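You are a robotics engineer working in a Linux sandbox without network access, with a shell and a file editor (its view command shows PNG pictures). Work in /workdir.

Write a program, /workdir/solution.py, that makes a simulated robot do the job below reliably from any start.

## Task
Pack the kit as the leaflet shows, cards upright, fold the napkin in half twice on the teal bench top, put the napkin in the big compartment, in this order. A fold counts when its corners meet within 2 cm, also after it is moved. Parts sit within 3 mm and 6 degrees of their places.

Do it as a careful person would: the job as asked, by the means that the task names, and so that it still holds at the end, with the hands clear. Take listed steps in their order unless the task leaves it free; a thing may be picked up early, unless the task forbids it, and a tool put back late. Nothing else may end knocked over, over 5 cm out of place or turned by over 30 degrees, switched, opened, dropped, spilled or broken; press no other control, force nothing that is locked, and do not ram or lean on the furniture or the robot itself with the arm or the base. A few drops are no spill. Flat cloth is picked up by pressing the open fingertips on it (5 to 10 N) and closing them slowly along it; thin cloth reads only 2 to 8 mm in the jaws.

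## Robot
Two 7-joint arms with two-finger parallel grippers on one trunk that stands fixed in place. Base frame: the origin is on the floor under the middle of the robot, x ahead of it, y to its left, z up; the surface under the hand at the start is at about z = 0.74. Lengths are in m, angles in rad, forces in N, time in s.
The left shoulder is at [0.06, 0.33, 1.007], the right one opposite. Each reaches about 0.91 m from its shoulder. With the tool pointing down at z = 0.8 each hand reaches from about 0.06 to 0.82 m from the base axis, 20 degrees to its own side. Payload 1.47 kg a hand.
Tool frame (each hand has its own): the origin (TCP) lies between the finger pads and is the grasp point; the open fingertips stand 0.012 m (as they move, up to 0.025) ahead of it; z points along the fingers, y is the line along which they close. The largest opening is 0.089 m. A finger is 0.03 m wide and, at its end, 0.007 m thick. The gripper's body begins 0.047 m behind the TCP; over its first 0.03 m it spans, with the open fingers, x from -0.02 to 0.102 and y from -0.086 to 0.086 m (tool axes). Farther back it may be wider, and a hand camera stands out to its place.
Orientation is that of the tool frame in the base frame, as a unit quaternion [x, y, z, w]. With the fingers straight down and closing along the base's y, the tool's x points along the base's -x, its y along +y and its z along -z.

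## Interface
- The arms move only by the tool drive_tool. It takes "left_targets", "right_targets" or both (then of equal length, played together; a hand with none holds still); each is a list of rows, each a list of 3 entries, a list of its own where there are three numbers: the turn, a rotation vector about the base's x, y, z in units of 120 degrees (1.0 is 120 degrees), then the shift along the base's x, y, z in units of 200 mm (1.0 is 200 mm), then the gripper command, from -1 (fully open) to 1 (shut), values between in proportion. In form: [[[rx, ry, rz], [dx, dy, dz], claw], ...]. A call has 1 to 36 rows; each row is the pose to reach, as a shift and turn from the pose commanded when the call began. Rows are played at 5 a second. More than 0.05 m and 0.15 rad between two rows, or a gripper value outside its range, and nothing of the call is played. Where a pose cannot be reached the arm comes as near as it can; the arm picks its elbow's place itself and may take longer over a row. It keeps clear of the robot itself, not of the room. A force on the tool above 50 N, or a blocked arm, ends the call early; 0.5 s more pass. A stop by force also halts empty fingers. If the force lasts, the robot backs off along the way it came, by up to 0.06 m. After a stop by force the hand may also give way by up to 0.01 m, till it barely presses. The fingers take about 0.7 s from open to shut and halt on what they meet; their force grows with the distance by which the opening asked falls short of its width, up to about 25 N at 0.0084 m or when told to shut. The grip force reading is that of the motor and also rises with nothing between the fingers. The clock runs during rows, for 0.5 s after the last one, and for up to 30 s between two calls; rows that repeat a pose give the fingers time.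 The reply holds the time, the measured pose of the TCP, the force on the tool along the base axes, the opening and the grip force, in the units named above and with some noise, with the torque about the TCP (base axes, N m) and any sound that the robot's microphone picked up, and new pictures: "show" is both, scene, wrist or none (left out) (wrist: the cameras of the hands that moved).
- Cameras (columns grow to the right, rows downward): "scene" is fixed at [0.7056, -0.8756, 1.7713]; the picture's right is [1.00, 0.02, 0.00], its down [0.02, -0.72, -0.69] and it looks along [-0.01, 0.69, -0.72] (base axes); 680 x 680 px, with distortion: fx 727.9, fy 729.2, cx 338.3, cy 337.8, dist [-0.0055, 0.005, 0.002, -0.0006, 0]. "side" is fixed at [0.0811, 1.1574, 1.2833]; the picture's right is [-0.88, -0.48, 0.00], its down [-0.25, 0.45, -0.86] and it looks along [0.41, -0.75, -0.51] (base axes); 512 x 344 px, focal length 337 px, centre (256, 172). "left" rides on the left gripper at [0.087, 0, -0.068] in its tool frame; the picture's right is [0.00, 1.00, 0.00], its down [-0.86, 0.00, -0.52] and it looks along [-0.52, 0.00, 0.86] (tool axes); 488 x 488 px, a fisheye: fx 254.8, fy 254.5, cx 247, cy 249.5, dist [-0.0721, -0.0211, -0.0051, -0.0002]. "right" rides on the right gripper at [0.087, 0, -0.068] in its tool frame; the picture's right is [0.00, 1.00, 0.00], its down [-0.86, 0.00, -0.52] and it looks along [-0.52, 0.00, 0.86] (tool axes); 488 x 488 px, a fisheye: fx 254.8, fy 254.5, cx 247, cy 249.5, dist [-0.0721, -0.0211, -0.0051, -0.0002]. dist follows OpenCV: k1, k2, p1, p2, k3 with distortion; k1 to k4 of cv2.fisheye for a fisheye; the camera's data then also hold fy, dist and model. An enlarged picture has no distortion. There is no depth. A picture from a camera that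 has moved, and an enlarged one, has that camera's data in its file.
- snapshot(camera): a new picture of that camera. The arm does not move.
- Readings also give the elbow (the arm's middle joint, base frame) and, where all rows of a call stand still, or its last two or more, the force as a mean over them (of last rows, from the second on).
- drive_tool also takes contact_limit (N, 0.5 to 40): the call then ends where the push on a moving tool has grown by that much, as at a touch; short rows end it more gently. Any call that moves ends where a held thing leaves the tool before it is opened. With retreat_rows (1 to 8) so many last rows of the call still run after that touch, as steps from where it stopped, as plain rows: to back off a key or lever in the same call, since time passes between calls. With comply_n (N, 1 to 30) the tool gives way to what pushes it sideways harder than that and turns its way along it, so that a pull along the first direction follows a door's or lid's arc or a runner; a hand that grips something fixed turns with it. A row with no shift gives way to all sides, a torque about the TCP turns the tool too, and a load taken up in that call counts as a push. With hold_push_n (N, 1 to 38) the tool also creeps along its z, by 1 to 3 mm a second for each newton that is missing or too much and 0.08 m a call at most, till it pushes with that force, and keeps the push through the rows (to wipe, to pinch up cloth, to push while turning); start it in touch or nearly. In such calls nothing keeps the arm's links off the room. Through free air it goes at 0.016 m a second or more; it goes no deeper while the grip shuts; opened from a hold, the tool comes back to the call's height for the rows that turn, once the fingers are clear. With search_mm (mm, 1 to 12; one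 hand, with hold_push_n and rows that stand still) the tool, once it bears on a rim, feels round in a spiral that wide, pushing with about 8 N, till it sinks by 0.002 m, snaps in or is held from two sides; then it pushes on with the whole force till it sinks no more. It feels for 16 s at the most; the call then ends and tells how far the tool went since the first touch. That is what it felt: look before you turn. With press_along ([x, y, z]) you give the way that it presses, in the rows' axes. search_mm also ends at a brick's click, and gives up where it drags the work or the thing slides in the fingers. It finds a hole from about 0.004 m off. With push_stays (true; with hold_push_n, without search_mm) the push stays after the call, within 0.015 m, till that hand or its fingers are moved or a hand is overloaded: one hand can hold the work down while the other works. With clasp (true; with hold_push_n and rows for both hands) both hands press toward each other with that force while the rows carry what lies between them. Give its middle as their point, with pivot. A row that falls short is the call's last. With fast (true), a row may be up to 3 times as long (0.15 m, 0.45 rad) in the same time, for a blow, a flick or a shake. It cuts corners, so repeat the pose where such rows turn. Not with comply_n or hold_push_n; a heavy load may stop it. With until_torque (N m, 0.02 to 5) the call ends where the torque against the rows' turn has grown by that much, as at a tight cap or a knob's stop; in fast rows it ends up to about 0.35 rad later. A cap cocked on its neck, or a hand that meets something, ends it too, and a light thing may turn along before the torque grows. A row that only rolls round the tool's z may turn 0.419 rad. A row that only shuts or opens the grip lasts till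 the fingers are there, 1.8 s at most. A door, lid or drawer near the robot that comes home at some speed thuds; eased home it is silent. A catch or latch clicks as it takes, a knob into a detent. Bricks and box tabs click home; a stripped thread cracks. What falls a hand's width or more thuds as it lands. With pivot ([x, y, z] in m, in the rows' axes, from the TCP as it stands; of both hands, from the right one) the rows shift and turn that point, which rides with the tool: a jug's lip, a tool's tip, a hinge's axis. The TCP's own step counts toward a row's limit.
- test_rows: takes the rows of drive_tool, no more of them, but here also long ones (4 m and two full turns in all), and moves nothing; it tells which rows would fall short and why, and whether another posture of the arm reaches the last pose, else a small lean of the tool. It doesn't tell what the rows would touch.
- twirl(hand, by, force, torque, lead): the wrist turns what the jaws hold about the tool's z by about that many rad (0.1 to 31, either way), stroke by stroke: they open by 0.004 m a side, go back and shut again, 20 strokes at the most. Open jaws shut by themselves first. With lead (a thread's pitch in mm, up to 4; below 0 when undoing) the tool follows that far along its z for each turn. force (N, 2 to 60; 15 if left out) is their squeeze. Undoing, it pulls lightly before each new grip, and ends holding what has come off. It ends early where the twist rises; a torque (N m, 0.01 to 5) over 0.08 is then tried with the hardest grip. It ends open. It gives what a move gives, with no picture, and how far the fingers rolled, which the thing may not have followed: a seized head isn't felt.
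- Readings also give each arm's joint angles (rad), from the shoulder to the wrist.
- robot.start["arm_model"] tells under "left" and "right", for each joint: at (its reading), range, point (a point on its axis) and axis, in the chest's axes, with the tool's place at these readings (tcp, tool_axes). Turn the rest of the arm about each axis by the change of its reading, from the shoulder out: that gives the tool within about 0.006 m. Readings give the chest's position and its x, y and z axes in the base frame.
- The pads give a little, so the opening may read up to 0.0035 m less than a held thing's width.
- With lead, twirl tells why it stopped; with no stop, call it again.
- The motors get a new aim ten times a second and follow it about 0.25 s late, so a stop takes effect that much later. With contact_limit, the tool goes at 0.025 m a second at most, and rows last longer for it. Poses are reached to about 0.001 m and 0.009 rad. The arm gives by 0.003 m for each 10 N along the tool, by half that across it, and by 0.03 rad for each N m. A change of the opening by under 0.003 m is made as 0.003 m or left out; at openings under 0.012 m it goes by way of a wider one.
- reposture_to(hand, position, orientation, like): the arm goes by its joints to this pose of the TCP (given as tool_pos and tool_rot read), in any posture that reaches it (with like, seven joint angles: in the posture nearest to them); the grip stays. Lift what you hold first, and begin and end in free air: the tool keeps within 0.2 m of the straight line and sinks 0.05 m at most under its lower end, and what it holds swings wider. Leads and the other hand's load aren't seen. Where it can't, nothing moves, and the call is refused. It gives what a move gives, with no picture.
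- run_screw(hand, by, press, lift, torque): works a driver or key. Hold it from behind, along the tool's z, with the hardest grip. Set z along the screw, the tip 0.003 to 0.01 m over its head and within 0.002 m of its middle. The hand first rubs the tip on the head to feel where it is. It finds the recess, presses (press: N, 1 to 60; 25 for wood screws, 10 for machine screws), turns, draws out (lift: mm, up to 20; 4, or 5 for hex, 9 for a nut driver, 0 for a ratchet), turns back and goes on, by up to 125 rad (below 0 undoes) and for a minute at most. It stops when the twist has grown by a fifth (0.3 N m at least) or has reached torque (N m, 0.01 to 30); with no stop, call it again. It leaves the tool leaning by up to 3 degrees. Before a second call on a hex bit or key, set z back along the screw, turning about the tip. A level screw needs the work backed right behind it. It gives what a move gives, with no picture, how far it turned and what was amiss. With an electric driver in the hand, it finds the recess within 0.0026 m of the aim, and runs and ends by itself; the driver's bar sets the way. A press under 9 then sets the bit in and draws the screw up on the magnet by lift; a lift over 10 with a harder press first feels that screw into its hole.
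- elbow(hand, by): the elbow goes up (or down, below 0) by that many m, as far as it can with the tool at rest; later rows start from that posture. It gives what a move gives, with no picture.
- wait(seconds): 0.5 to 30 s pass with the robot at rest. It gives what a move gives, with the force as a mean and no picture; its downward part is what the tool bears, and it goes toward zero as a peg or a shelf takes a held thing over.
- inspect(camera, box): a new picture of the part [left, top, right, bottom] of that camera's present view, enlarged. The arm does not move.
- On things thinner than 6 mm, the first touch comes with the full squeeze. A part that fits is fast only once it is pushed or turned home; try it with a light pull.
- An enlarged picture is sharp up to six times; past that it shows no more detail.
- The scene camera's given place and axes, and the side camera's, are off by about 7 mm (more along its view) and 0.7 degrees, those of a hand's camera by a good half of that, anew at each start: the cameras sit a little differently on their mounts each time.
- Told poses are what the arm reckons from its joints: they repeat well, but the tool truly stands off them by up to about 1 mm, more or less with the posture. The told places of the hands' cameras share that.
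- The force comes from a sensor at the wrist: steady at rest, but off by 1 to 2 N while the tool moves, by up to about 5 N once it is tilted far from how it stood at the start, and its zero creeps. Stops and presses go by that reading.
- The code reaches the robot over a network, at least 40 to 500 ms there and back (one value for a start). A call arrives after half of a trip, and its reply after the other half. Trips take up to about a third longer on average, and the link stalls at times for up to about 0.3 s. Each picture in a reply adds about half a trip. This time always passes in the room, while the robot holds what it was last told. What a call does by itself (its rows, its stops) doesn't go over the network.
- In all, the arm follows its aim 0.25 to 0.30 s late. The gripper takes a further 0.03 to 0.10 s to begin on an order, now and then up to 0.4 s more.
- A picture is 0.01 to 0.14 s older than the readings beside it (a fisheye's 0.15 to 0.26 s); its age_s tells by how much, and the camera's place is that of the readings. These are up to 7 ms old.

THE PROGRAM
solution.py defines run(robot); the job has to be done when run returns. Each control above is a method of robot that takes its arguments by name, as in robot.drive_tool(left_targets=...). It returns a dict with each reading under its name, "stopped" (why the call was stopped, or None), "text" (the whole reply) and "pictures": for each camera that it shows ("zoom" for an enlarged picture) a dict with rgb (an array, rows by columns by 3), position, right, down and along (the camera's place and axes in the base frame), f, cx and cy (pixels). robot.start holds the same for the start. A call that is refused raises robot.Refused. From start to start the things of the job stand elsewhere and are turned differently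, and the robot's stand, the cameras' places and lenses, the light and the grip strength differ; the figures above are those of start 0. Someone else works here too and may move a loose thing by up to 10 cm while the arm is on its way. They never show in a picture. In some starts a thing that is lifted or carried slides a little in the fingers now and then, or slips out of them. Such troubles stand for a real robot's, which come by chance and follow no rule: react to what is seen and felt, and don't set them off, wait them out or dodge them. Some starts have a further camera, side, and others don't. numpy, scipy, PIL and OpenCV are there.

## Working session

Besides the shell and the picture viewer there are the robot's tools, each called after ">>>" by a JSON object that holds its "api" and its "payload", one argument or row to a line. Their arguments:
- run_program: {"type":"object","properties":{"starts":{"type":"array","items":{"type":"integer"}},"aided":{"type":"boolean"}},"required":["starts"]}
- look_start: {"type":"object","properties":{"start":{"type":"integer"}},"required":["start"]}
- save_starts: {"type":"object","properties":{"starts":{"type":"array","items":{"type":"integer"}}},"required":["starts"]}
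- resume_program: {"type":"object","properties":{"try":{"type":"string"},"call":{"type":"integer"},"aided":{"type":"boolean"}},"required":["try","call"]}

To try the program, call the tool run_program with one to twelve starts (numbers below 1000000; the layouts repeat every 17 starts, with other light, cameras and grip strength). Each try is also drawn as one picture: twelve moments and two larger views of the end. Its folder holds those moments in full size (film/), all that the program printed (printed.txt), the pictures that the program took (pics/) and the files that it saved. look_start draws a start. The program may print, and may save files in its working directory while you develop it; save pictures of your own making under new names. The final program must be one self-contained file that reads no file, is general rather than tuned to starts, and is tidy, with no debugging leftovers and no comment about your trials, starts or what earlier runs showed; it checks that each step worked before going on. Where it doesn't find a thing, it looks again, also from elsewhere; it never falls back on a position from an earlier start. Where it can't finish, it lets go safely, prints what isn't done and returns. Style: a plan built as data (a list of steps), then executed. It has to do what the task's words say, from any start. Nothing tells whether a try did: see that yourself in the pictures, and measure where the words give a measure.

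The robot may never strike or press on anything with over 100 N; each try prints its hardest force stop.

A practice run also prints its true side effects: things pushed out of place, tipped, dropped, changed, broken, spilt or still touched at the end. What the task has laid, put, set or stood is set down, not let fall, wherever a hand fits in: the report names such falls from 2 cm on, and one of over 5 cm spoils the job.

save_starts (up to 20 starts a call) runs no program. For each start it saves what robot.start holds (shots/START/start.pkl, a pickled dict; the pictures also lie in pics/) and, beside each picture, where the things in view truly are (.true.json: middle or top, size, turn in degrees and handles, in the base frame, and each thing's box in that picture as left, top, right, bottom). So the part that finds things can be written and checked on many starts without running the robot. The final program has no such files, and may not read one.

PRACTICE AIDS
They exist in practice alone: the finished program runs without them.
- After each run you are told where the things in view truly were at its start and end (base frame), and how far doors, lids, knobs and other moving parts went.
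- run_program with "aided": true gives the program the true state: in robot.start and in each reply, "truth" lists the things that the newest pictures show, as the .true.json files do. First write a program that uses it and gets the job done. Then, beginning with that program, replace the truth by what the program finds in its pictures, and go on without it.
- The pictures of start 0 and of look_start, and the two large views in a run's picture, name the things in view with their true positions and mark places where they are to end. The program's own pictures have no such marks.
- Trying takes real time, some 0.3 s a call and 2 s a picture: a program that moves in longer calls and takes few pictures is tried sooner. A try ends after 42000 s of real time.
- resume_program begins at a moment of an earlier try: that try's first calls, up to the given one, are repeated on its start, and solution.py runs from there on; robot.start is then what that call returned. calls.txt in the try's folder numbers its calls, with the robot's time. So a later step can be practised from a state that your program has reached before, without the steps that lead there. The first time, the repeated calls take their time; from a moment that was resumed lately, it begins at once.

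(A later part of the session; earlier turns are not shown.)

```bash
cd /workdir && cat dev/p8_fold.py dev/p9_job.py
```

```text
# ---------------------------------------------------------------- handling cloth

WIDE = 0.087     # the opening for gathering the most cloth


def stroke(rig, hands, start, end, force, way=0 * UP):
    """Presses the fingertips on the cloth and slowly shuts or opens them; given a way, only the finger on that side moves."""
    narrow, wide = sorted((start, end))
    ramp = [*np.linspace(wide, wide - 0.016, 5), *np.arange(wide - 0.022, max(narrow, 0.0135), -0.006), narrow]
    widths = [start] * 6 + (ramp if start > end else ramp[::-1]) + [end] * (1 if narrow else 3)
    shifts = [(width - start) / 2 * way + 0.6 * (fingertip(width) - fingertip(start)) * UP for width in widths]
    stopped = rig.play({hand: [hand.pose + shift for shift in shifts] for hand in hands},
                       {hand: [claw_for(width) for width in widths] for hand in hands}, hold_push_n=force, press_along=[0, 0, -1])
    say(' stroke', stopped, [(h.width, float(h.read('finger_force')), float(h.read('contact_force')[2])) for h in hands], rig.reading['clock'])


def pinch(rig, hands, opening, force, aside, way=0 * UP):
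    """Gathers a pleat in each hand. If a loop of it props the jaws open, undoes it and tries a little aside."""
    poses = {hand: [hand.pose + share * aside for share in (0, 1, -1, 0.5, -0.5, 0)] for hand in hands}
    for _ in range(5):
        stroke(rig, hands, opening, 0, force, way)
        rig.move({hand: [hand.pose + 0.007 * UP] for hand in hands}, hold=2)
        say('pinch', [(h.name, h.width, float(h.read('finger_force'))) for h in hands])
        amiss = [hand for hand in hands if not 0.001 < hand.width < JAM]
        if not amiss:
            return
        rig.move({hand: [hand.pose + -0.003 * UP] for hand in hands})
        stroke(rig, hands, 0, opening, 7, way)
        poses = {hand: left[hand in amiss:] for hand, left in poses.items()}
        rig.move({hand: [hand.pose + 0.012 * UP, left[0] + 0.008 * UP, left[0]] for hand, left in poses.items()})
    raise Trouble('the napkin cannot be pinched')


def pinch_double(rig, way):
    """Gathers a loop of two layers, tips it over along the way and gathers it again: gripped double, its inner layer cannot slip out."""
    poses = {hand: hand.pose for hand in rig.hands}
    stroke(rig, rig.hands, WIDE, 0.018, 11)
    steps = [(0.0, 0.016, 0.018), (0.017, 0.012, 0.05), (0.035, 0.008, WIDE), (0.05, 0.008, WIDE), (0.05, 0.008, WIDE),
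             (0.02, 0.008, WIDE), (0.0, 0.008, WIDE), (0.0, 0.004, WIDE), (0.0, 0.0, WIDE)]
    rig.play({hand: [pose + (shift * way + rise * UP) for shift, rise, _ in steps] for hand, pose in poses.items()},
             {hand: [claw_for(width) for _, _, width in steps] for hand in poses})
    peek(rig, 'tipped', -way)
    stroke(rig, rig.hands, WIDE, 0, 11)
    rig.move({hand: [hand.pose + 0.007 * UP] for hand in rig.hands}, hold=2)
    peek(rig, 'pinched', -way)


def let_go(rig, way, opening, wipe):
    """Opens the fingers ahead, wipes the pleat over with the finger behind it, and lifts the hands."""
    steps = [(share * opening, 0.0) for share in (0.35, 0.7, 1, 1)] + [(opening, share) for share in (0.3, 0.6, 1)]
    paths = {hand: [hand.pose + (width / 2 * (way + abs(hand.pose.R[2, 1]) * UP) + share * (wipe * way + 0.008 * UP))
                    for width, share in steps] for hand in rig.hands}
    rig.play(paths, {hand: [claw_for(width) for width, _ in steps] for hand in rig.hands})
    rig.move({hand: [hand.arm.eased(hand.pose + 0.1 * UP)] for hand in rig.hands})


def tip_frame(hand):
    return upright(hand.pose([0, 0, fingertip(hand.width)]), hand.pose.yaw)


def pair_frame(rig):
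    """A frame between the fingertips of both hands, with x from the right to the left one."""
    right, left = tip_frame(rig.right).p, tip_frame(rig.left).p
    return upright((right + left) / 2, bearing(left - right))


def pull_taut(rig):
    """Draws the hands apart till the cloth between them pulls."""
    way = pair_frame(rig).R[:, 0]
    rig.move({hand: [hand.arm.eased(hand.pose + 0.023 * UP)] for hand in rig.hands}, pace=0.02, hold=1)
    for step in [0.012] + [0.002] * 9:
        rig.move({hand: [hand.arm.eased(hand.pose + step * hand.side * way)] for hand in rig.hands}, hold=2)
        pull = -(rig.left.read('contact_force') - rig.right.read('contact_force')) @ way / 2
        if pull > 1.5:
            break
    say('taut', round(norm(rig.left.pose.p - rig.right.pose.p), 4), round(pull, 2))


def carry_cloth(rig, grips, start, frames, pace):
    stopped = rig.carry(grips, between(start, frames, pace))
    if stopped or any(hand.width < 0.001 for hand in grips):
        raise Trouble(f'the napkin cannot be carried: {stopped or "it slipped"}')


def hang_and_lay(rig, drop, end, way, rolls, run_up):
    """Lifts the cloth till it hangs by so much from both hands, and draws it out flat along the way till they are at the end.

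    Over the run-up they sink but slowly, so that the hems trail. They lean along the way by the rolls:
    by the first while the cloth hangs, by the second at the end.
    """
    def rolled(frame, angle):
        return Pose(frame.p, turn(angle * np.cross(UP, way)) @ frame.R)

    frame = pair_frame(rig)
    grips = {hand: frame.inv() @ hand.pose for hand in rig.hands}
    low = rolled(end, rolls[0]) + ((drop - 0.01) * (UP - way) - 0.015 * way)
    top = low + (0.045 * UP - run_up * way)
    end = rolled(end, rolls[1]) + 0.007 * np.sin(rolls[1]) * UP
    carry_cloth(rig, grips, frame, [frame.at_height(top.p[2])] + [top] * 6, 0.03)
    peek(rig, 'hang', way)
    carry_cloth(rig, grips, top, [low, end + (0.016 * UP - 0.02 * way), end], 0.02)
    peek(rig, 'laid', way)


# ---------------------------------------------------------------- folding

class Folder:
    """Keeps track of the napkin, folds it beside the box and draws it into the big compartment."""

    def __init__(self, rig, packer):
        self.rig, self.packer = rig, packer
        self.cloth, self.size = None, None
        self.hand, self.level = rig.left, 0.0      # the hand that looks at it, and the height of what it lies on

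    @property
    def wall(self):
        """The y of the box's left side at its widest."""
        return self.packer.box([[-0.18, 0.118, 0], [0.18, 0.118, 0]])[:, 1].max()

    def see(self, near, height):
        """Looks down on the napkin, first over the given point and then round it."""
        hand = self.hand
        self.rig.other(hand).park()
        hand.grip(OPEN)
        spots = [near + np.array(shift) for shift in ([0, 0, 0], [0, 0.15, 0], [-0.15, -0.15, 0], [0.1, 0, 0])]
        for _ in range(7):
            spot = np.clip(spots.pop(0), [0.36, -0.3, BENCH], [0.7, 0.65, BENCH])
            hand.go(hand.arm.eased(overhead(spot, 0, height)), hold=3)
            view = hand.look()
            self.cloth = find_cloth(view, self.level + 0.002)
            if self.cloth:
                pixels = view.project(self.cloth.outline)
                if view.inside(pixels, 12).all() and not sample(cv2.dilate(gripper_mask(view), np.ones((9, 9))), pixels).any():
                    peek(self, 'seen', view)
                    return
                spots.insert(0, self.cloth.frame.p)
                height = min(0.48, height + 0.03)
            if not spots:
                break
        raise Trouble('the napkin is not to be seen whole')

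    def touch_down(self, spots, opening, layers):
        """Brings each hand's open fingertips just over its spot (point, yaw, tilt), unless the napkin has been moved."""
        poses = {hand: tips_at(point + (self.level + 0.003 + 0.0015 * layers) * UP, yaw, tilt, opening) for hand, (point, yaw, tilt) in spots.items()}
        middle = np.mean([pose.p for pose in poses.values()], 0)
        for hand, pose in poses.items():
            hand.grip(opening)
            apart = (pose.p - middle) * max(0, 0.14 / (norm(pose.p - middle) + 1e-9) - 1)
            hand.go(hand.arm.eased(pose + (0.07 * UP + apart)), hold=2)
        if not self.cloth.lies_in(self.hand.look()):
            self.see(self.cloth.frame.p, 0.4)
            raise Moved('the napkin does not stay where it is')
        self.rig.move({hand: [pose + 0.02 * UP, pose] for hand, pose in poses.items()}, pace=0.025)

    def slide(self, point, yaw, layers, start, goal):
        """Presses the left hand's open fingertips on a point of the cloth, and slides it along from one frame to another."""
        hand = self.rig.left
        self.touch_down({hand: (point, yaw, 0.0)}, 0.08, layers)
        path = between(hand.pose, [goal @ start.inv() @ hand.pose], 0.02, 0.25)
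        hand.play([hand.pose] * 6 + path, hold_push_n=3, press_along=[0, 0, -1])
        hand.move(hand.pose + 0.04 * UP)

    def confirm(self, angle, shares):
        """Makes sure that the napkin's sides along and across the heading are these shares of its full size."""
        excess = self.cloth.sides(angle) - self.size * np.array(shares)[:, None]
        say('excess', excess.ravel() * 1000)
        if abs(excess).max() > 0.025:
            raise Trouble('the napkin does not lie neatly folded')

    def find(self):
        self.see(self.packer.box([0, 0.36, 0]), 0.4)
        self.size = 1.03 * self.cloth.sides(0).mean()

    def side_spots(self):
        right, left = self.cloth.line(np.pi / 2, 0.5, 0.02)
        yaw = bearing(left - right)
        return {self.rig.right: (right, yaw, rad(4)), self.rig.left: (left, yaw, 0.0)}

    def draw_near(self):
        """Slides the napkin toward the robot by its near edge, till the right hand reaches the middle of its side."""
        for _ in range(3):
            point, far = self.cloth.line(0, 0.5, 0.03)
            start, goal = upright(point, bearing(far - point)), upright([0.31, self.wall + 0.18, BENCH])
            if self.rig.right.arm.spare(tips_at(*self.side_spots()[self.rig.right], 0)) > 0.012:
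                return
            self.slide(point, start.yaw, 1, start, goal)
            self.see(goal([0.13, 0, 0]), 0.4)
        raise Trouble('the napkin cannot be drawn within reach')

    def fold_first(self):
        """Lifts the napkin by the middles of two sides, and lays it down as a strip."""
        self.draw_near()
        rig, half = self.rig, self.cloth.sides(np.pi / 2)[1].mean() / 2
        self.touch_down(self.side_spots(), 0.036, 1)
        pinch(rig, rig.hands, 0.036, 7.5, 0.003 * self.cloth.facing(0).R[:, 0])
        pull_taut(rig)
        strip = upright([0.43, min(self.wall + 0.25, 0.335), BENCH + 0.005], rad(30))
        way = -strip.R[:, 1]
        hang_and_lay(rig, half - 0.014, strip + half / 2 * way, way, (rad(22), rad(10)), 0.05)
        let_go(rig, way, 0.04, 0.025)
        self.see(strip.p, 0.34)
        self.confirm(rad(30), (1, 0.5))

    def fold_second(self):
        """Lifts the strip by its middle, and lays it down as a square."""
        rig, half, along = self.rig, self.cloth.sides(rad(120))[1].mean() / 2, self.cloth.facing(rad(30)).R[:, 0]
        right, left = self.cloth.line(rad(120), 0.5, 0.018)
        yaw = bearing(left - right)
        self.touch_down({rig.right: (right, yaw + np.pi, -rad(2)), rig.left: (left, yaw, 0.0)}, WIDE, 2)
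        pinch_double(rig, -along)
        crease = upright([0.475, self.wall + 0.115, BENCH + 0.006], np.pi / 2)
        way = -crease.R[:, 1]
        hang_and_lay(rig, half - 0.07, crease, way, (rad(35), rad(30)), 0.085)
        let_go(rig, way, 0.07, 0.04)
        self.see(crease.p, 0.28)
        self.smooth(bearing(way))

    def smooth(self, angle):
        """Irons out what lies doubled at the crease, which faces this heading: one finger pins the cloth and the other strokes it."""
        hand = self.hand
        for share in (0.5, 0.8, 0.2, 0.5):
            say('sides', self.cloth.sides(angle).ravel() * 1000)
            if self.cloth.sides(angle)[0].min() > self.size / 2 - 0.011:
                break
            point, far = self.cloth.line(angle, share, 0.086)
            way = self.cloth.facing(angle).R[:, 0]
            self.touch_down({hand: (point, bearing(way) + np.pi / 2, 0.0)}, 0, 4)
            stroke(self.rig, [hand], 0, WIDE, 6, way)
            peek(self.rig, 'ironed', way)
            hand.move(hand.pose + 0.04 * UP)
            self.see(point, 0.28)
        self.confirm(angle, (0.5, 0.5))

    def turn_to_box(self):
        """Slides the folded napkin round till its last crease faces the side of the big compartment."""
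        start, goal = self.cloth.facing(0), self.packer.box @ upright([BAY[0], 0.25, 0], -np.pi / 2)
        self.slide(start.p, start.yaw + rad(45), 4, start, goal)
        self.see(goal.p, 0.27)
        self.confirm(goal.yaw, (0.5, 0.5))

    def stow(self):
        """Draws the napkin crease first over the box's side. One finger pins its corners while the other spreads it out again."""
        rig, box = self.rig, self.packer.box
        point, far = self.cloth.line(box.yaw + np.pi / 2, 0.5, MID3)
        back, ends = unit(far - point), [tips_at(spot, box.yaw, 0.0, WIDE) for spot in (point, box([BAY[0], -0.03, 0]))]
        hand = self.hand = max(rig.hands, key=lambda hand: min(map(hand.arm.spare, ends)))
        rig.other(hand).park()
        self.touch_down({hand: (point, bearing(back) - np.pi / 2, 0.0)}, WIDE, 4)
        pinch(rig, [hand], WIDE, 12, 0.004 * back, -back)
        peek(rig, 'pinched', -back)
        start = tip_frame(hand)
        path = [(0.17, 0.066, 30), (0.085, 0.066, 30), (0.008, 0.032, 30), (0.014, 0.019, 22), (0.018, 0.012, 0)]
        frames = [box @ Pose([BAY[0], y, z], turn([-rad(roll), 0, 0])) for y, z, roll in path]
        carry_cloth(rig, {hand: start.inv() @ hand.pose}, start, frames, 0.018)
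        peek(rig, 'landed', -box.R[:, 1])
        stroke(rig, [hand], 0, WIDE, 7, -box.R[:, 1])
        hand.move(hand.arm.eased(hand.pose + 0.1 * UP))
        self.level = FLOOR
        self.see(box(BAY), 0.26)
        self.smooth(box.yaw - np.pi / 2)
        peek(self, 'stowed', self.hand.look())
        if abs(box.inv()(self.cloth.outline) - BAY)[:, :2].max() > 0.11:
            raise Trouble('the napkin does not lie in the big compartment')
MID3, JAM = 0.0645, 0.0085


# ---------------------------------------------------------------- the job

def make_plan(rig, packer, folder):
    """The steps of the job: (what it is, action, its arguments)."""
    return [
        ('raise the arms', rig.wake, ()),
        *[(f'calibrate the {name} camera', packer.calibrate, (name,)) for name in HANDS],
        ('find the parts', packer.survey, ()),
        *[(f'pack the {name}', packer.pack, (name,)) for name in packer.parts],
        ('find the napkin', folder.find, ()),
        ('fold the napkin once', folder.fold_first, ()),
        ('fold the napkin again', folder.fold_second, ()),
        ('turn the napkin to the box', folder.turn_to_box, ()),
        ('put the napkin in the big compartment', folder.stow, ()),
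        ('take the hands away', rig.withdraw, ()),
    ]


def carry_out(action, arguments):
    """Does one step, and begins it anew if what it needs has been moved."""
    for _ in range(3):
        try:
            return action(*arguments)
        except Moved:
            continue
    return action(*arguments)


def run(robot):
    rig = Rig(robot)
    packer = Packer(rig)
    plan = make_plan(rig, packer, Folder(rig, packer))
    for number, (_, action, arguments) in enumerate(plan):
        try:
            carry_out(action, arguments)
        except (Trouble, robot.Refused) as trouble:
            print(f'Stopped: {trouble}. Not done: ' + '; '.join(name for name, _, _ in plan[number:-1]) + '.')
            rig.withdraw()
            return
    print('The kit is packed, and the napkin lies folded in the big compartment.')
```

```bash
cd /workdir && cat dev/p3_kit.py dev/p4_parts.py dev/p5_plan.py
```

```text
# ---------------------------------------------------------------- the kit

# Colours as ranges of redness, blueness and brightness relative to the bench top.
GREEN = ((0.0, 0.2), (-0.8, -0.38), (-0.1, 0.7))
YELLOW = ((0.38, 0.55), (-1.1, -0.55), (0.2, 0.8))
RED = ((0.85, 1.5), (-0.42, -0.12), (-0.35, 0.3))
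BLACK = ((0.28, 0.4), (-0.05, 0.03), (-0.95, -0.25))
WHITE = ((0.22, 0.34), (-0.03, 0.04), (0.7, 1.1))
IVORY = ((0.27, 0.37), (-0.14, -0.07), (0.0, 0.9))
WOOD = ((0.4, 0.53), (-0.3, -0.19), (-0.15, 0.7))
GOLD = ((0.42, 0.58), (-0.92, -0.62), (-0.55, 0.35))
AMBER = ((0.56, 0.9), (-0.6, -0.14), (-0.8, 0.05))
FOREST = ((-0.16, 0.08), (-0.23, -0.14), (-0.95, 0.1))
PAPER = ((0.22, 0.37), (-0.14, 0.04), (0.0, 1.1))
WALNUT = ((0.4, 0.56), (-0.18, -0.07), (-0.8, -0.15))

# The box's frame: x runs toward the holes, y to the left, and z starts on the bench.
FLOOR, TRAY, RIM, LEDGE = 0.006, 0.0222, 0.036, 0.0175
BACK_ROW, FRONT_ROW, PITCH = 0.1442, 0.0883, 0.053
HOLES = ([(BACK_ROW, (1.5 - k) * PITCH, r) for k, r in enumerate((0.021, 0.021, 0.019, 0.0175))]
         + [(FRONT_ROW, (1.5 - k) * PITCH, 0.016) for k in range(4)])
SLOT_LINE = -0.1729
SLOTS = ((0.0359, 0.0916, 0.004), (-0.0577, 0.0495, 0.005))     # middle, length, width
GUIDE_LINE = 0.0555
BAY = np.array([-0.055, 0.0, FLOOR])                            # the middle of the big compartment
RACK = 0.016                                                    # the height of the cards' racks on the bench
BOX_PATCHES = [(0.03, WOOD, (0.346, 0.236))]


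def box_rows():
    far, near, half, wall = 0.18, -0.1656, 0.11775, 0.0075
    rows = [ring([x, y, TRAY], r, 1) for x, y, r in HOLES]
    for x, out in ((far, 1), (near, -1)):
        rows += [edge([x, -0.114, RIM], [x, 0.114, RIM], [out, 0, 0], -1, 0.006),
                 edge([x - out * wall, -0.105, RIM], [x - out * wall, 0.105, RIM], [-out, 0, 0], -1, 0.006)]
    for out in (-1, 1):
        rows += [edge([near + 0.004, out * half, z], [far - 0.004, out * half, z], [0, out, 0], sign, 0.006)
                 for z, sign in ((RIM, -1), (0, 0))]
        for y, length, width in SLOTS:
            x, end = SLOT_LINE + out * width / 2, y + out * length / 2
            rows += [edge([x, y - length / 2 + 0.002, LEDGE], [x, y + length / 2 - 0.002, LEDGE], [out, 0, 0], 1, 0.003),
                     edge([SLOT_LINE - 0.001, end, LEDGE], [SLOT_LINE + 0.001, end, LEDGE], [0, out, 0], 1, 0.0006)]
    return np.vstack(rows)


BOX_ROWS = box_rows()


def box_outline(eye):
    """The box's edges that stand out from this place: its silhouette, holes and slots."""
    points, sight = BOX_ROWS[:, :3], eye.p - BOX_ROWS[:, :3]
    at_rim = points + sight * ((RIM - points[:, 2]) / sight[:, 2])[:, None]
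    facing = (sight * BOX_ROWS[:, 6:9]).sum(1)
    rim = (points[:, 2] == RIM) & (facing < -0.005 * (BOX_ROWS[:, 7] == 0))
    foot = (points[:, 2] == 0) & (facing >= 0)
    hole = (points[:, 2] == TRAY) & (at_rim[:, 0] < 0.170) & (abs(at_rim[:, 1]) < 0.108)
    slot = (points[:, 2] == LEDGE) & (at_rim[:, 0] < -0.1675)
    return BOX_ROWS[rim | foot | hole | slot]


def finger_rows(width):
    """The edges of the fingers against the background, in the tool frame."""
    half, tip = width / 2, 0.0187
    rows = []
    for s in (-1, 1):
        rows += [edge([0.015, s * (half + 0.007), tip - 0.014], [0.015, s * (half + 0.007), tip - 0.001], [0, s, 0], 1, 0.0006),
                 edge([0.015, s * (half + 0.0026), tip], [0.015, s * (half + 0.0064), tip], [0, 0, 1], 1, 0.0002)]
    return np.vstack(rows)


def flat(x):
    """A change of (x, y, yaw) as a nudge of a pose."""
    return [x[0], x[1], 0, 0, 0, x[2]]


def find_box(view, last=None):
    """The box's pose from one wide picture, or None; the search also starts from where it was last seen."""
    best, mask = (0.45, None), gripper_mask(view)
    blobs = Chart([view], (0.2, -0.55), (1.0, 0.45), 0.005).guesses(BOX_PATCHES, 2)
    guesses = [pose.nudged(flat([0, 0, yaw])).nudged(flat([-0.007, 0, 0])) for pose, _ in blobs for yaw in (0, np.pi)]
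    for guess in guesses + [last] * bool(last):
        term = (view, mask, box_outline, lambda x: guess.nudged(flat(x)).inv() @ view.eye.nudged(x[3:]))
        x, met, count = fit([term], [0.01, 0.01, 0.05] + [0.003] * 6, (0.012, 0.008, 0.005, 0.003))
        if met > best[0] and count > 150:
            best = (met, guess.nudged(flat(x)))
    return best[1]


def solve_mount(views, finger_view, box):
    """The camera's offset from its told place, the box's pose, and how well both outlines were met."""
    def box_eye(k, view):
        return lambda x: box.nudged([*x[6:9], 0, 0, x[9]]).inv() @ view.told.nudged(x[:6] + x[10 + 6 * k:16 + 6 * k])

    spread = [0.005] * 3 + [0.007] * 3 + [0.01, 0.01, 0.0005, 0.03] + ([0.0003] * 3 + [0.0004] * 3) * len(views)
    terms = [(view, gripper_mask(view), box_outline, box_eye(k, view)) for k, view in enumerate(views)]
    x, _, _ = fit(terms, spread, (0.009, 0.007, 0.005, 0.003, 0.002))
    rows, clear = finger_rows(finger_view.width), np.zeros(finger_view.rgb.shape[:2], np.uint8)
    mount = finger_view.tcp.inv() @ finger_view.told
    terms.append((finger_view, clear, lambda eye: rows, lambda x: mount.nudged(x[:6])))
    x, met, _ = fit(terms, spread, (0.003, 0.002, 0.0015, 0.001), x)
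    fingers_met = fit([(finger_view, clear, lambda eye: rows, lambda _: mount.nudged(x[:6]))], [1], [0.001])[1]
    return x[:6], box.nudged([*x[6:8], 0, 0, 0, x[9]]), min(met, fingers_met)


# ---------------------------------------------------------------- the parts

class Part:
    """A part of the kit. Its frame starts under its foot, and seat is that frame's place in the box.

    The patches (height, colour, size) tell how it looks from above. The fingers reach down to one of
    the heights in depths, each with its cost. It sinks by socket into its seat, the last of that by
    drop on its own where the fingers cannot follow.
    """

    def __init__(self, name, seat, socket, depths, patches, drop=0.0):
        self.name, self.seat, self.socket, self.patches = name, seat, socket, patches
        self.depths, self.drop = depths, drop
        self.pose, self.packed = None, False

    def grips(self):
        """The ways to hold it: (the tool's pose in its frame, the width held, how awkward that is)."""
        for depth, shallow in self.depths.items():
            for yaw, width, awkward in self.holds(depth):
                for tilt in rad(np.arange(0, 56, 5)):
                    corner = np.array([0.023 * np.sin(tilt) - 0.015 * np.cos(tilt), 0, -0.023 * np.cos(tilt) - 0.015 * np.sin(tilt)])
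                    pose = upright(depth * UP, yaw) @ tool([-max(corner[0], 0), 0, -corner[2]], 0, tilt)
                    yield pose, width, awkward + shallow + ((tilt - rad(22)) / rad(20)) ** 2


class Round(Part):
    """A container, given by its profile (r, z in mm) and the heights at which its colour changes."""

    rest, turns, sole = 0.0, rad(np.arange(0, 360, 10)), np.zeros((1, 3))

    def __init__(self, name, hole, profile, bands, depths, patches, drop=0.0):
        super().__init__(name, Pose([*HOLES[hole][:2], FLOOR]), TRAY - FLOOR, depths, patches, drop)
        self.r, self.z = np.array(profile, float).T * MM
        self.bands, self.height = np.array(bands) * MM, self.z[-1]
        levels = np.union1d(self.z, np.arange(0.01, self.height, 0.01))
        self.cloud = np.vstack([ring(z * UP, self.radius(z), count=16)[:, :3] for z in levels])

    def radius(self, z):
        return np.interp(z, self.z, self.r, -1, -1)

    def holds(self, depth):
        return [(0.0, 2 * self.radius(np.linspace(depth, self.height, 40)).max(), 0)]

    def outline(self, eye, sunk=0.0):
        """The rings and flank lines that stand out from this place."""
        levels = np.concatenate([self.z, self.bands])
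        slopes = np.diff(self.r) / np.diff(self.z)
        below, above = (np.array([1e3, *slopes, -1e3])[np.searchsorted(self.z, levels + step)] for step in (-1e-6, 1e-6))
        rows = []
        for k, z in enumerate(levels):
            circle = ring(z * UP, self.radius(z), count=40)
            sight = eye.p - circle[:, :3]
            low, high = ((sight * circle[:, 6:9]).sum(1) > slope * sight[:, 2] for slope in (below[k], above[k]))
            rows.append(circle[low | high if k >= len(self.z) else (low != high) & (below[k] > above[k])])
        for k, slope in enumerate(slopes):
            share = (self.r[k] + slope * (eye.p[2] - self.z[k])) / (norm(eye.p[:2]) + 1e-9)
            for side in (-1, 1) if abs(share) < 0.9 else ():
                out = heading(bearing(eye.p) + side * np.arccos(share))
                rows.append(edge(*[self.r[j] * out + self.z[j] * UP for j in (k, k + 1)], out, step=0.0025))
        rows = np.vstack(rows)
        rays = rows[:, None, :3] + unit(eye.p - rows[:, None, :3]) * np.arange(0.002, 0.11, 0.003)[:, None]
        return rows[(norm(rays[..., :2], axis=-1) > self.radius(rays[..., 2]) - 0.0003).all(1) & (rows[:, 2] >= sunk)]


class Flat(Part):
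    """A card or board that stands in a rack, with its x along its length."""

    rest, turns = 0.004, (0.0, np.pi)

    def __init__(self, name, place, size, mouth, depths, patches):
        super().__init__(name, upright(place, np.pi / 2), mouth - place[2], depths, patches)
        self.length, self.thickness, self.height = np.array(size) * MM
        self.sole = np.array([[-0.5, 0, 0], [0.5, 0, 0]]) * self.length
        self.cloud = np.array([[x, y * self.thickness / 2, z] for y in (-1, 1)
                               for x in np.linspace(-0.5, 0.5, size[0] // 6) * self.length
                               for z in np.linspace(0, self.height, 5)])

    def holds(self, depth):
        by_faces = [(yaw, self.thickness, 0) for yaw in (0, np.pi)]
        return by_faces + [(yaw, self.length, 1) for yaw in (-np.pi / 2, np.pi / 2) if self.length < 0.07]

    def outline(self, eye, sunk=0.0):
        """The edges between the faces that are seen from this place and those that are not."""
        half = np.array([self.length, self.thickness, self.height - sunk]) / 2
        middle, rows = (sunk + half[2]) * UP, []
        for axes in (np.roll(np.eye(3), k, 0) for k in range(3)):
            for one, other in (axes[1:] * [[a], [b]] for a in (-1, 1) for b in (-1, 1)):
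                centre = middle + half * (one + other)
                if ((eye.p - centre) @ one > 0) != ((eye.p - centre) @ other > 0):
                    reach = half * axes[0] - 0.0005 * axes[0]
                    rows.append(edge(centre - reach, centre + reach, unit(one + other), step=np.clip(norm(reach) / 15, 0.0003, 0.004)))
        return np.vstack(rows)


def kit():
    """The parts in the leaflet's order."""
    def jar(name, hole, colour):
        return Round(name, hole, [(15, 0), (15, 48), (13, 53), (14.4, 54.5), (14.4, 65), (13.6, 66)], [29, 39.6],
                     {0.033: 0, 0.042: 1}, [(0.065, colour, [0.029])])

    return [
        Flat('divider', (GUIDE_LINE, 0, FLOOR), (218, 6, 46), RIM, {0.02: 0},
             [(height, FOREST, [0.218, 0.008]) for height in (0.03, 0.046)]),
        Round('garlic bulb', 0, [(15, 0), (18, 5.5), (19.3, 9), (19.5, 19.5), (17, 27.5), (10, 36), (4, 42), (3, 52)], [],
              {0.011: 0, 0.016: 4}, [(0.022, IVORY, [0.037])], drop=0.0105),
        Round('salt pot', 1, [(20, 0), (20, 56.5), (19, 58)], [25, 41.8, 50], {0.026: 0, 0.034: 1}, [(0.057, WHITE, [0.04])]),
        Round('vinegar bottle', 2, [(18, 0), (18, 66), (14, 77), (8.2, 85), (7.7, 96), (9, 97), (9, 107)], [29, 55],
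              {0.088: 0}, [(0.105, GOLD, [0.018]), (0.072, AMBER, [0.034])]),
        Round('tamper', 3, [(16.5, 0), (16.5, 31.5), (9, 42), (8.4, 69), (11, 83), (6, 90)], [],
              {0.062: 0}, [(0.084, WOOD, [0.021]), (0.025, WOOD, [0.033])]),
        jar('dill jar', 4, GREEN), jar('mustard jar', 5, YELLOW), jar('chilli jar', 6, RED), jar('peppercorn jar', 7, BLACK),
        Flat('gift card', (SLOT_LINE, SLOTS[0][0], 0.004), (90, 3, 58), RACK, {0.035: 0},
             [(height, PAPER, [0.09, 0.006]) for height in (0.03, 0.055)]),
        Flat('price ticket', (SLOT_LINE, SLOTS[1][0], 0.004), (48, 4, 50), RACK, {0.0345: 0},
             [(0.015, WALNUT, [0.06, 0.032]), (0.048, BLACK, [0.048, 0.006])])]


def locate(part, views, pose, reaches, others=(), sunk=None, lean=0.0):
    """Lays the outline of a standing part onto the pictures; gives its pose and the share that was met."""
    sunk = sunk or (RACK - part.rest if part.rest else 0.0)
    terms = []
    for view in views:
        nearer = [other.pose(other.cloud) for other in others if norm(other.pose.p - view.eye.p) < norm(pose.p - view.eye.p)]
        terms.append((view, cover(view, nearer, gripper_mask(view)), lambda eye: part.outline(eye, sunk),
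                      lambda x, view=view: pose.nudged(x).inv() @ view.eye))
    x, met, count = fit(terms, np.array([0.01, 0.01, 0, lean, 0, 0.1 if part.rest else 0]) + 1e-6, reaches)
    return pose.nudged(x), met * (count > 12)


def locate_near(part, views, pose, reaches, others=(), lean=0.0):
    """The same, tried again from starts that are turned and shifted."""
    best = locate(part, views, pose, reaches, others, lean=lean)
    for step in np.array([[0, 0, 0.1], [0, 0.004, 0], [0.005, 0, 0]])[0 if part.rest else 1:]:
        middle = best[0]
        for k in (-1, 1, -2, 2, -3, 3):
            if best[1] < (0.98 if part.rest else 0.8):
                found = locate(part, views, middle.nudged(flat(k * step)), reaches, others, lean=lean)
                best = found if found[1] > best[1] + 0.02 else best
    return best


def spot_parts(parts, views, box):
    """Finds the parts on the bench: by their colours first, then by their outlines. Gives those not found."""
    chart = Chart(views, (0.2, box.p[1] - 0.56), (1.02, box.p[1] + 0.12))
    x, y, _ = np.moveaxis(box.inv()(chart.grid), -1, 0)
    beside = (abs(x) > 0.19) | (abs(y) > 0.13)
    guesses = []
    for part in parts:
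        for pose, colour in chart.guesses(part.patches, 3, beside):
            if colour > 0.1:
                pose, met = locate(part, views, pose + part.rest * UP, (0.005, 0.003, 0.002))
                guesses.append((colour + met, met, part, pose))
    missing, taken = list(parts), []
    for score, met, part, pose in sorted(guesses, key=lambda guess: -guess[0]):
        if part in missing and met > 0.35 and all(norm(pose.p - other) > 0.025 for other in taken):
            part.pose = locate_near(part, views, pose, (0.004, 0.003, 0.002))[0]
            missing.remove(part)
            taken.append(pose.p)
    spot_parts.guesses = guesses
    return missing


# ---------------------------------------------------------------- choosing a grasp

def box_cloud():
    """Points on the box's walls and guide posts."""
    lines = []
    for x0, x1, y, z in ((-0.166, 0.18, 0.118, RIM), (-0.1578, 0.1722, 0.11, RIM), (-0.1578, 0.1722, 0.11, 0.028)):
        loop = np.array([[x0, -y, z], [x1, -y, z], [x1, y, z], [x0, y, z]])
        lines += [edge(a, b, UP)[:, :3] for a, b in zip(loop, np.roll(loop, 1, 0))]
    return np.vstack(lines + [corners([0.047, -0.1045, RIM], [0.064, 0.1045, RIM])])


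BOX_CLOUD = box_cloud()


class Room:
    """What a hand has to keep clear of: the bench, the box and points on the things about."""

    def __init__(self, box, points):
        self.box, self.points = box, points

    def near(self, pose):
        return Room(self.box, self.points[norm(self.points - pose.p, axis=1) < 0.22])

    def ground(self, points):
        """The height of the bench, the box's floor or its tray under each point."""
        x, y, _ = np.moveaxis(self.box.inv()(points), -1, 0)
        return BENCH + ((abs(x - 0.007) < 0.17) & (abs(y) < 0.115)) * np.where(x > GUIDE_LINE + 0.003, TRAY, FLOOR)

    def gaps(self, pose, width, opening):
        """How far a hand is from the things and from the ground, while its fingers move between two widths."""
        inner, outer, tip = width / 2, opening / 2, max(fingertip(width), fingertip(opening))
        low, high = np.array([[[-0.015, inner, tip - 0.04], [0.015, outer + 0.007, tip]],
                              [[-0.009, inner, tip - 0.05], [0.009, outer + 0.015, tip - 0.01]],
                              [[-0.018, inner, -0.06], [0.018, outer + 0.04, tip - 0.037]],
                              [[-0.02, 0, -0.077], [0.102, 0.05, -0.047]],
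                              [[-0.045, 0, -0.3], [0.11, 0.075, -0.077]]]).transpose(1, 0, 2)
        local = pose.inv()(self.points)[:, None]
        local[..., 1] = abs(local[..., 1])
        hull = pose(np.where(corners([0, 0, 0], [1, 1, 1])[:, None], high, low * [1, 0, 1] - high * [0, 1, 0]).reshape(-1, 3))
        return (norm(np.maximum(0, np.maximum(low - local, local - high)), axis=-1).min(initial=1.0),
                (hull[:, 2] - self.ground(hull)).min())


class Stance:
    """One way for a hand to stand at a part, with its cost."""

    def __init__(self, hand, pose, grip, width, play, room):
        self.hand, self.pose, self.tool, self.width = hand, pose, pose @ grip, width
        self.opening = max(width + 2 * play, 0.013)
        self.cost = np.inf
        swing, spare = hand.arm.swing(self.tool), hand.arm.spare(self.tool + 0.06 * UP)
        if abs(swing) < rad(115) and spare > 0.008:
            gap, above = room.gaps(self.tool, width, self.opening)
            if gap > 0.4 * play and above > 0:
                self.cost = (swing / rad(50)) ** 2 + 8 * max(0, 1 - gap / (2 * play)) ** 2 + 4 * max(0, 1 - spare / 0.03) ** 2

    @cached_property
    def strain(self):
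        """The further cost of a posture with the wrist nearly straight, or folded close to the trunk."""
        joints = self.hand.arm.posture(self.tool)
        if joints is None or self.tool([0, 0, -0.25])[0] < 0.2:
            return np.inf
        return 30 * max(0, 0.3 - joints[5]) + 8 * max(0, joints[3] - 2.3)


def choose(hands, part, goal, room):
    """The best pair of stances, with one grip, to take the part where it is and to set it at the goal."""
    def stances(hand, pose, grip, width, play):
        near = room.near(pose)
        every = [Stance(hand, pose @ upright(0 * UP, yaw), grip, width, play, near) for yaw in part.turns]
        return sorted((stance for stance in every if stance.cost < np.inf), key=lambda stance: stance.cost)[:8]

    options = []
    for hand in hands:
        for grip, width, awkward in part.grips():
            takes = stances(hand, part.pose, grip, width, 0.004)
            sets = stances(hand, goal, grip, width, 0.0018) if takes else []
            options += [(awkward + take.cost + put.cost + (hand.side > 0), take, put) for take in takes for put in sets]
    best, least = None, np.inf
    for cost, take, put in sorted(options, key=lambda option: option[0]):
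        if cost < least and cost + take.strain < least and cost + take.strain + put.strain < least:
            best, least = (take, put), cost + take.strain + put.strain
    choose.cost = least
    return best
```

```bash
cd /workdir && cat dev/p6_pack.py
```

```text
# ---------------------------------------------------------------- packing

class Hold:
    """A part in the fingers, with its pose in the tool frame.

    Later changes are measured against how it looked when it was gripped, so that errors of its model drop out.
    A card between the pads shows only its edge, so it is felt rather than looked at.
    """

    def __init__(self, hand, part):
        self.hand, self.part, self.width, self.pose = hand, part, hand.width, hand.pose.inv() @ part.pose
        self.edge_on = self.width < 0.01
        if self.edge_on:
            square = turn(np.cross(self.pose.R[:, 1], [0, np.sign(self.pose.R[1, 1]), 0]))
            self.pose = Pose(self.pose.p * [1, 0, 1], square @ self.pose.R)
        else:
            view = self.look()
            self.pose = view.tcp.inv() @ locate(part, [view], part.pose, (0.002, 0.001, 0.0007), lean=0.01 * bool(part.rest))[0]
            self.seen, self.clear = self.match(view, self.pose, (0.001, 0.0005, 0.003), (0.001, 0.0007))

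    @property
    def place(self):
        return self.hand.pose @ self.pose

    def keep(self, stopped):
        """Passes on why a move stopped, unless the part is gone."""
        if 'left the tool' in (stopped or '') or self.hand.width < 0.5 * self.width:
            raise Slipped(f'the {self.part.name} slipped out of the fingers')
        return stopped

    def move(self, *places, **options):
        return self.keep(self.hand.move(*[place @ self.pose.inv() for place in places], **options))

    def sink(self, level, limit):
        """Lowers the part's foot toward a height till it meets so much force; gives the height it is at."""
        self.move(self.place.at_height(level), pace=0.006, contact_limit=limit)
        return self.place.p[2]

    def look(self):
        points = self.pose(self.part.cloud)
        return self.hand.look(self.hand.pose(points[points[:, 0] > -0.06]), pad=10)

    def match(self, view, start, freedom, reaches):
        """Fits the outline, free by so much to sink, to shift level and to turn between the pads."""
        def moved(x):
            return Pose(x[0] * down + x[1] * np.cross([0, 1, 0], down) + [0, x[2], 0], turn([x[3], x[4], x[5]])) @ start

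        def outline(eye):
            rows = self.part.outline(eye)
            return rows[rows[:, 2] > RACK] if self.part.rest else rows

        down, eye = -view.tcp.R[2], view.tcp.inv() @ view.eye
        spread = [*freedom[:2], 0.0005, 0.001, freedom[2], 0.001]
        x, met, count = fit([(view, gripper_mask(view), outline, lambda x: moved(x).inv() @ eye)], spread, reaches)
        return moved(x), met * (count > 12)

    def check(self, view=None):
        """Looks whether the part has slid or turned in the fingers; tells if it was made out."""
        view = view or self.look()
        down = -view.tcp.R[2]
        tries = [self.match(view, self.seen + drop * down, (0.01, 0.0001, 0.001), (0.002, 0.001, 0.0007))
                 for drop in (0, 0.004, 0.008, 0.013)]
        seen, met = max(tries, key=lambda found: found[1])
        self.how = 'sunk', round(met, 2)
        if met < self.clear - 0.12:
            tries = [self.match(view, Pose(drop * down, turn([0, pitch, 0])) @ self.seen, (0.01, 0.01, 0.2), (0.004, 0.002, 0.001, 0.0007))
                     for drop in (0, 0.006, 0.012) for pitch in (0, -0.08, 0.08, -0.16, 0.16)]
            seen, met = max([(seen, met + 0.1)] + tries, key=lambda found: found[1])
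            self.how += ('free', round(max(t[1] for t in tries), 2))
        if met > 0.4:
            self.pose, self.seen = seen @ self.seen.inv() @ self.pose, seen
        return met > 0.4


class Packer:
    """Keeps track of the box and the parts, and sets the parts into their seats."""

    def __init__(self, rig):
        self.rig, self.box = rig, None
        self.parts = {part.name: part for part in kit()}

    def others(self, part=None):
        return [other for other in self.parts.values() if other is not part and other.pose]

    def room(self, part):
        return Room(self.box, np.vstack([self.box(BOX_CLOUD)] + [other.pose(other.cloud) for other in self.others(part)]))

    def place_box(self, box):
        self.box = box
        for part in self.parts.values():
            if part.packed:
                part.pose = box @ part.seat

    def seek_box(self, hand):
        for x, y in ((0.58, 0.1 * hand.side), (0.6, -0.1 * hand.side), (0.45, 0), (0.7, 0.2 * hand.side)):
            hand.go(viewpoint([x, y, BENCH], -0.3 * hand.side, rad(20), 0.45), hold=2)
            box = find_box(hand.look())
            if box:
                return self.place_box(box)
        raise Trouble('the box is not to be seen')

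    def calibrate(self, name):
        """Works out how the hand's camera really sits, from views of the box and of the fingers."""
        hand = getattr(self.rig, name)
        self.rig.other(hand).park()
        for _ in range(3):
            self.seek_box(hand)
            views, azimuth = [], hand.arm.azimuth(self.box.p)
            for yaw, tilt, distance, x in ((0, 31, 0.36, -0.04), (-45, 15, 0.3, -0.05), (45, 15, 0.3, -0.05),
                                           (0, 45, 0.3, 0.08), (0, 20, 0.22, -0.02)):
                hand.move(viewpoint(self.box([x, 0, 0.02]), azimuth + rad(yaw), rad(tilt), distance), hold=2)
                views.append(hand.look(self.box(BOX_CLOUD)))
            hand.grip(0.06)
            fingers = hand.look(hand.pose(corners([-0.015, -0.04, -0.01], [0.015, 0.04, 0.025])))
            hand.grip(OPEN)
            fix, box, met = solve_mount(views, fingers, self.box)
            say(name, 'cal', fix * 1000, met)
            if met > 0.5:
                hand.fix = fix
                return self.place_box(box)
        raise Trouble(f'the {name} camera cannot be calibrated')

    def survey(self):
        """Looks over the bench beside the box till every part still to be packed is found."""
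        hand, views = self.rig.right, []
        self.rig.left.park()
        hand.grip(OPEN)
        for spots in SURVEYS:
            for x, y, yaw, tilt in spots:
                hand.go(hand.arm.eased(overhead([x, self.box.p[1] + y, BENCH], rad(yaw), 0.33, rad(tilt))), hold=3)
                views.append(hand.look())
            missing = spot_parts([part for part in self.parts.values() if not part.packed], views, self.box)
            say('survey', [part.name for part in missing])
            if not missing:
                return
        raise Trouble('not found: ' + ', '.join(part.name for part in missing))

    def approach(self, part, take):
        """Takes the hand over the part and looks at it closely; tells if it stands as expected."""
        hand, expected = take.hand, part.pose
        self.rig.other(hand).park()
        hand.grip(take.opening + 0.03)
        stations, views = [take.tool + 0.06 * UP], []
        if take.width < 0.01:
            aside = part.pose.R[:, 1] * np.sign(part.pose.R[:, 1] @ (hand.arm.shoulder - part.pose.p))
            stations.insert(0, hand.arm.eased((take.tool + 0.12 * aside).at_height(CRUISE)))
        for station in stations:
            stopped = hand.go(station, hold=3)
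            views.append(hand.look(part.pose(part.cloud), pad=14))
        pose, met = locate_near(part, views, part.pose, (0.004, 0.003, 0.002, 0.001, 0.0007), self.others(part), 0.01 * bool(part.rest))
        say(' pre', stopped, (expected.inv() @ pose).p * 1000, np.degrees(wrap(pose.yaw - expected.yaw)), met)
        if met < 0.5:
            self.survey()
            return False
        part.pose = pose
        return expected.gap(pose)[0] < 0.005 and expected.gap(pose)[1] < 0.1

    def take(self, part, take, grip):
        """Grips the part; gives the hold, or None."""
        hand = take.hand
        hand.grip(take.opening)
        stopped = hand.move(grip + 0.03 * UP, grip, pace=0.02, contact_limit=4)
        if not stopped:
            hand.grip(0)
            if abs(hand.width - take.width) < 0.003:
                hold = Hold(hand, part)
                say(' grip', hand.width - take.width, ((hand.pose @ hold.pose).p - part.pose.p) * 1000, hold.edge_on or hold.clear)
                if hold.edge_on or hold.clear > 0.4:
                    return hold
        say(' NO GRIP', stopped, hand.width)
        hand.grip(take.opening)
        hand.move(hand.pose + 0.06 * UP, pace=0.02)
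        return None

    def carry(self, hold, goal):
        """Takes the part over its goal, just high enough to pass over what stands in between."""
        hand, start, points = hold.hand, hold.place, self.room(hold.part).points
        way = (goal.p - start.p)[:2]
        shares = np.clip((points[:, :2] - start.p[:2]) @ way / (way @ way + 1e-9), 0, 1)
        aside = norm(points[:, :2] - start.p[:2] - shares[:, None] * way, axis=1) - norm(hold.part.cloud[:, :2], axis=1).max()
        foot = max(BENCH + 0.06, points[aside < 0.03, 2].max(initial=0) + 0.02, points[aside < 0.15, 2].max(initial=0) - 0.025)
        hold.move(start.at_height(max(start.p[2], min(foot, start.p[2] + 0.02))), pace=0.012)
        stations = hand.route(goal @ hold.pose.inv(), foot + hand.pose.p[2] - hold.place.p[2])
        hold.keep(hand.travel(stations, 0.035))
        hold.keep(hand.move(stations[-1], hold=1))

    def sight_box(self, hold, seat):
        """Takes the box's pose anew as this hand sees it over the seat, and follows the box if it has been moved."""
        for _ in range(3):
            view = hold.hand.look(self.box(seat(corners([-0.1, -0.1, 0.016], [0.1, 0.1, 0.016]))))
            lumps = [other.pose(other.cloud) for other in self.others(hold.part)] + [hold.place(hold.part.cloud)]
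            hidden = cv2.dilate(cover(view, lumps, gripper_mask(view)), np.ones((5, 5)))
            x, met, count = fit([(view, hidden, box_outline, lambda x: self.box.nudged(x).inv() @ view.eye)],
                                [0.003, 0.003, 0.001, 0.0005, 0.0005, 0.02], (0.005, 0.003, 0.002, 0.001, 0.0007))
            say(' box', x * 1000, met, count)
            if met > 0.5 and count > 12:
                self.place_box(self.box.nudged(flat(x[[0, 1, 5]])))
                return
            hold.keep(hold.hand.move(hold.hand.arm.eased(hold.hand.pose + 0.15 * UP), hold=2))
            self.place_box(find_box(hold.hand.look(), self.box) or self.box)
            self.carry(hold, self.box @ seat)
        raise Trouble('the box is not to be made out')

    def tamp(self, hold, seat):
        """Presses a card's edge on the box's near wall, which sets it level in the fingers and tells how low it hangs."""
        wall = self.box @ Pose([-0.1617, seat.p[1], RIM], seat.R)
        self.carry(hold, wall)
        level = hold.sink(wall.p[2] - 0.004, 12)
        say(' tamp', (level - wall.p[2]) * 1000)
        hold.pose = hold.hand.pose.inv() @ hold.place.at_height(wall.p[2])
        self.carry(hold, self.box @ seat)

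    def lower(self, hold, goal):
        """Lowers the part into its seat, circling under a light push if it meets the edge; tells if it went in."""
        hand, part, floor = hold.hand, hold.part, goal.p[2]
        mouth, target = part.socket - part.drop, floor - 0.004 * (not part.drop)
        for k in range(4):
            stopped = hold.move(goal + (mouth + 0.012 - 0.0015 * k) * UP, pace=0.015, hold=1, contact_limit=4)
            if stopped or abs((goal.inv() @ hold.place)(part.sole) - part.sole)[:, :2].max() < 0.0005:
                break
        heights = [hold.sink(target, 2) - floor]
        for radius in (0.0012, 0.0012, 0.0018, 0.0024):
            if heights[-1] > 0.55 * mouth:
                middle = (goal @ hold.pose.inv()).at_height(hand.pose.p[2])
                circle = [middle + radius * heading(goal.yaw + k * np.pi / 4) for k in range(2, 11)]
                hold.keep(hand.play(circle + [middle], hold_push_n=2 if mouth > 0.02 else 3, press_along=[0, 0, -1]))
                heights.append(hold.place.p[2] - floor)
        if 0.001 < heights[-1] < mouth - 0.002:
            heights.append(hold.sink(target, 7) - floor)
        say(' lower', k, np.array(heights) * 1000, (goal.inv() @ hold.place).p[:2] * 1000)
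        if heights[-1] < 0.0045 or heights[0] - heights[-1] > max(mouth - 0.003, 0.008):
            if hold.edge_on or not part.rest or hold.check() and norm((goal.inv() @ hold.place).p[:2]) < 0.004:
                return True
        hold.move(hold.place.at_height(floor + mouth + 0.025), pace=0.01)
        return False

    def insert(self, hold, seat):
        for attempt in range(5):
            before = hold.pose
            if not hold.edge_on:
                ok = hold.check()
                say(' held', ok, (hold.pose.p - before.p) @ hold.hand.pose.R.T * 1000, turn_of(hold.pose.R @ before.R.T) * 1000, hold.how[1:])
            elif attempt:
                self.tamp(hold, seat)
            self.sight_box(hold, seat)
            probe(self, hold.part, hold.hand, hold.pose)
            if self.lower(hold, self.box @ seat):
                return
        raise Trouble(f'the {hold.part.name} does not go into its seat')

    def straighten(self, hand, part, top):
        """Nudges a card that leans in its slot upright, between fingers that do not quite grip it."""
        hand.grip(0.016)
        hand.move(top + -0.012 * UP, pace=0.01, hold=1)
        self.rig.grip([hand], part.thickness + 0.0025, rows=4)
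        hand.grip(0.016)

    def sits(self, hand, part):
        """Tells if the part stands where it was set: a card by a touch on its top, a container by a look."""
        if part.rest:
            top = part.pose(part.height * UP)
            yaw = hand.arm.azimuth(top) + wrap(part.pose.yaw - hand.arm.azimuth(top), np.pi)
            tap = hand.arm.eased(tips_at(top, yaw, 0.0, 0))
            hand.grip(0)
            hand.move(tap + 0.025 * UP)
            probe(self, part, None, None)
            touched = hand.move(tap + -0.007 * UP, pace=0.006, contact_limit=5)
            excess = hand.pose(corners([-0.015, 0, fingertip(0)], [0.015, 0, fingertip(0)]))[:, 2].min() - top[2]
            hand.move(tap + 0.008 * UP)
            if touched and part.socket < 0.02:
                self.straighten(hand, part, tap)
            hand.move(hand.pose + 0.04 * UP, pace=0.02)
            say(' tap', bool(touched), excess * 1000)
            probe(self, part, None, None)
            return bool(touched) and abs(excess) < 0.003
        view = hand.look(part.pose(part.cloud), pad=10)
        seen, met = locate(part, [view], part.pose, (0.003, 0.002, 0.001), self.others(part), part.socket)
        say(' sits', (part.pose.inv() @ seen).p * 1000, met)
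        return met > 0.4 and seen.gap(part.pose)[0] < 0.004

    def plan(self, part):
        """The stances to take the part to its seat, or else to stand it in the big compartment for another grip."""
        for goal in [part.seat + part.drop * UP] + [Pose(BAY)] * (not part.rest):
            pair = choose(self.rig.hands, part, self.box @ goal, self.room(part))
            if pair:
                return *pair, goal.p[0] != BAY[0]
        raise Trouble(f'no hand can take the {part.name} to its seat')

    def pack(self, name):
        part = self.parts[name]
        for _ in range(6):
            take, put, final = self.plan(part)
            hand, grip, seat = take.hand, take.pose.inv() @ take.tool, self.box.inv() @ put.pose
            say(name, hand.name, np.degrees(np.arccos(-take.tool.R[2, 2])), choose.cost, final)
            part.pose = take.pose
            hold = self.approach(part, take) and self.take(part, take, part.pose @ grip)
            if not hold:
                continue
            self.carry(hold, self.box @ seat)
            if final:
                self.insert(hold, seat)
            else:
                hold.sink(put.pose.p[2] - 0.004, 3)
            hand.grip(put.opening)
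            hand.move(hand.pose + 0.06 * UP, pace=0.02, hold=1)
            part.pose, part.packed = self.box @ seat + -part.drop * final * UP, final
            if final:
                if not self.sits(hand, part):
                    print('NOT SITTING', name)
                return
        raise Trouble(f'the {name} cannot be packed')


# Where the camera stands to look over the parts: x, y from the box, yaw and tilt in degrees.
SURVEYS = (((0.36, -0.27, 0, 10), (0.52, -0.36, 0, 17), (0.64, -0.2, 0, 23), (0.79, -0.3, 0, 31)),
           ((0.72, -0.42, -20, 25), (0.8, -0.14, 20, 33), (0.45, -0.15, 40, 12), (0.33, -0.42, -30, 8)))
```

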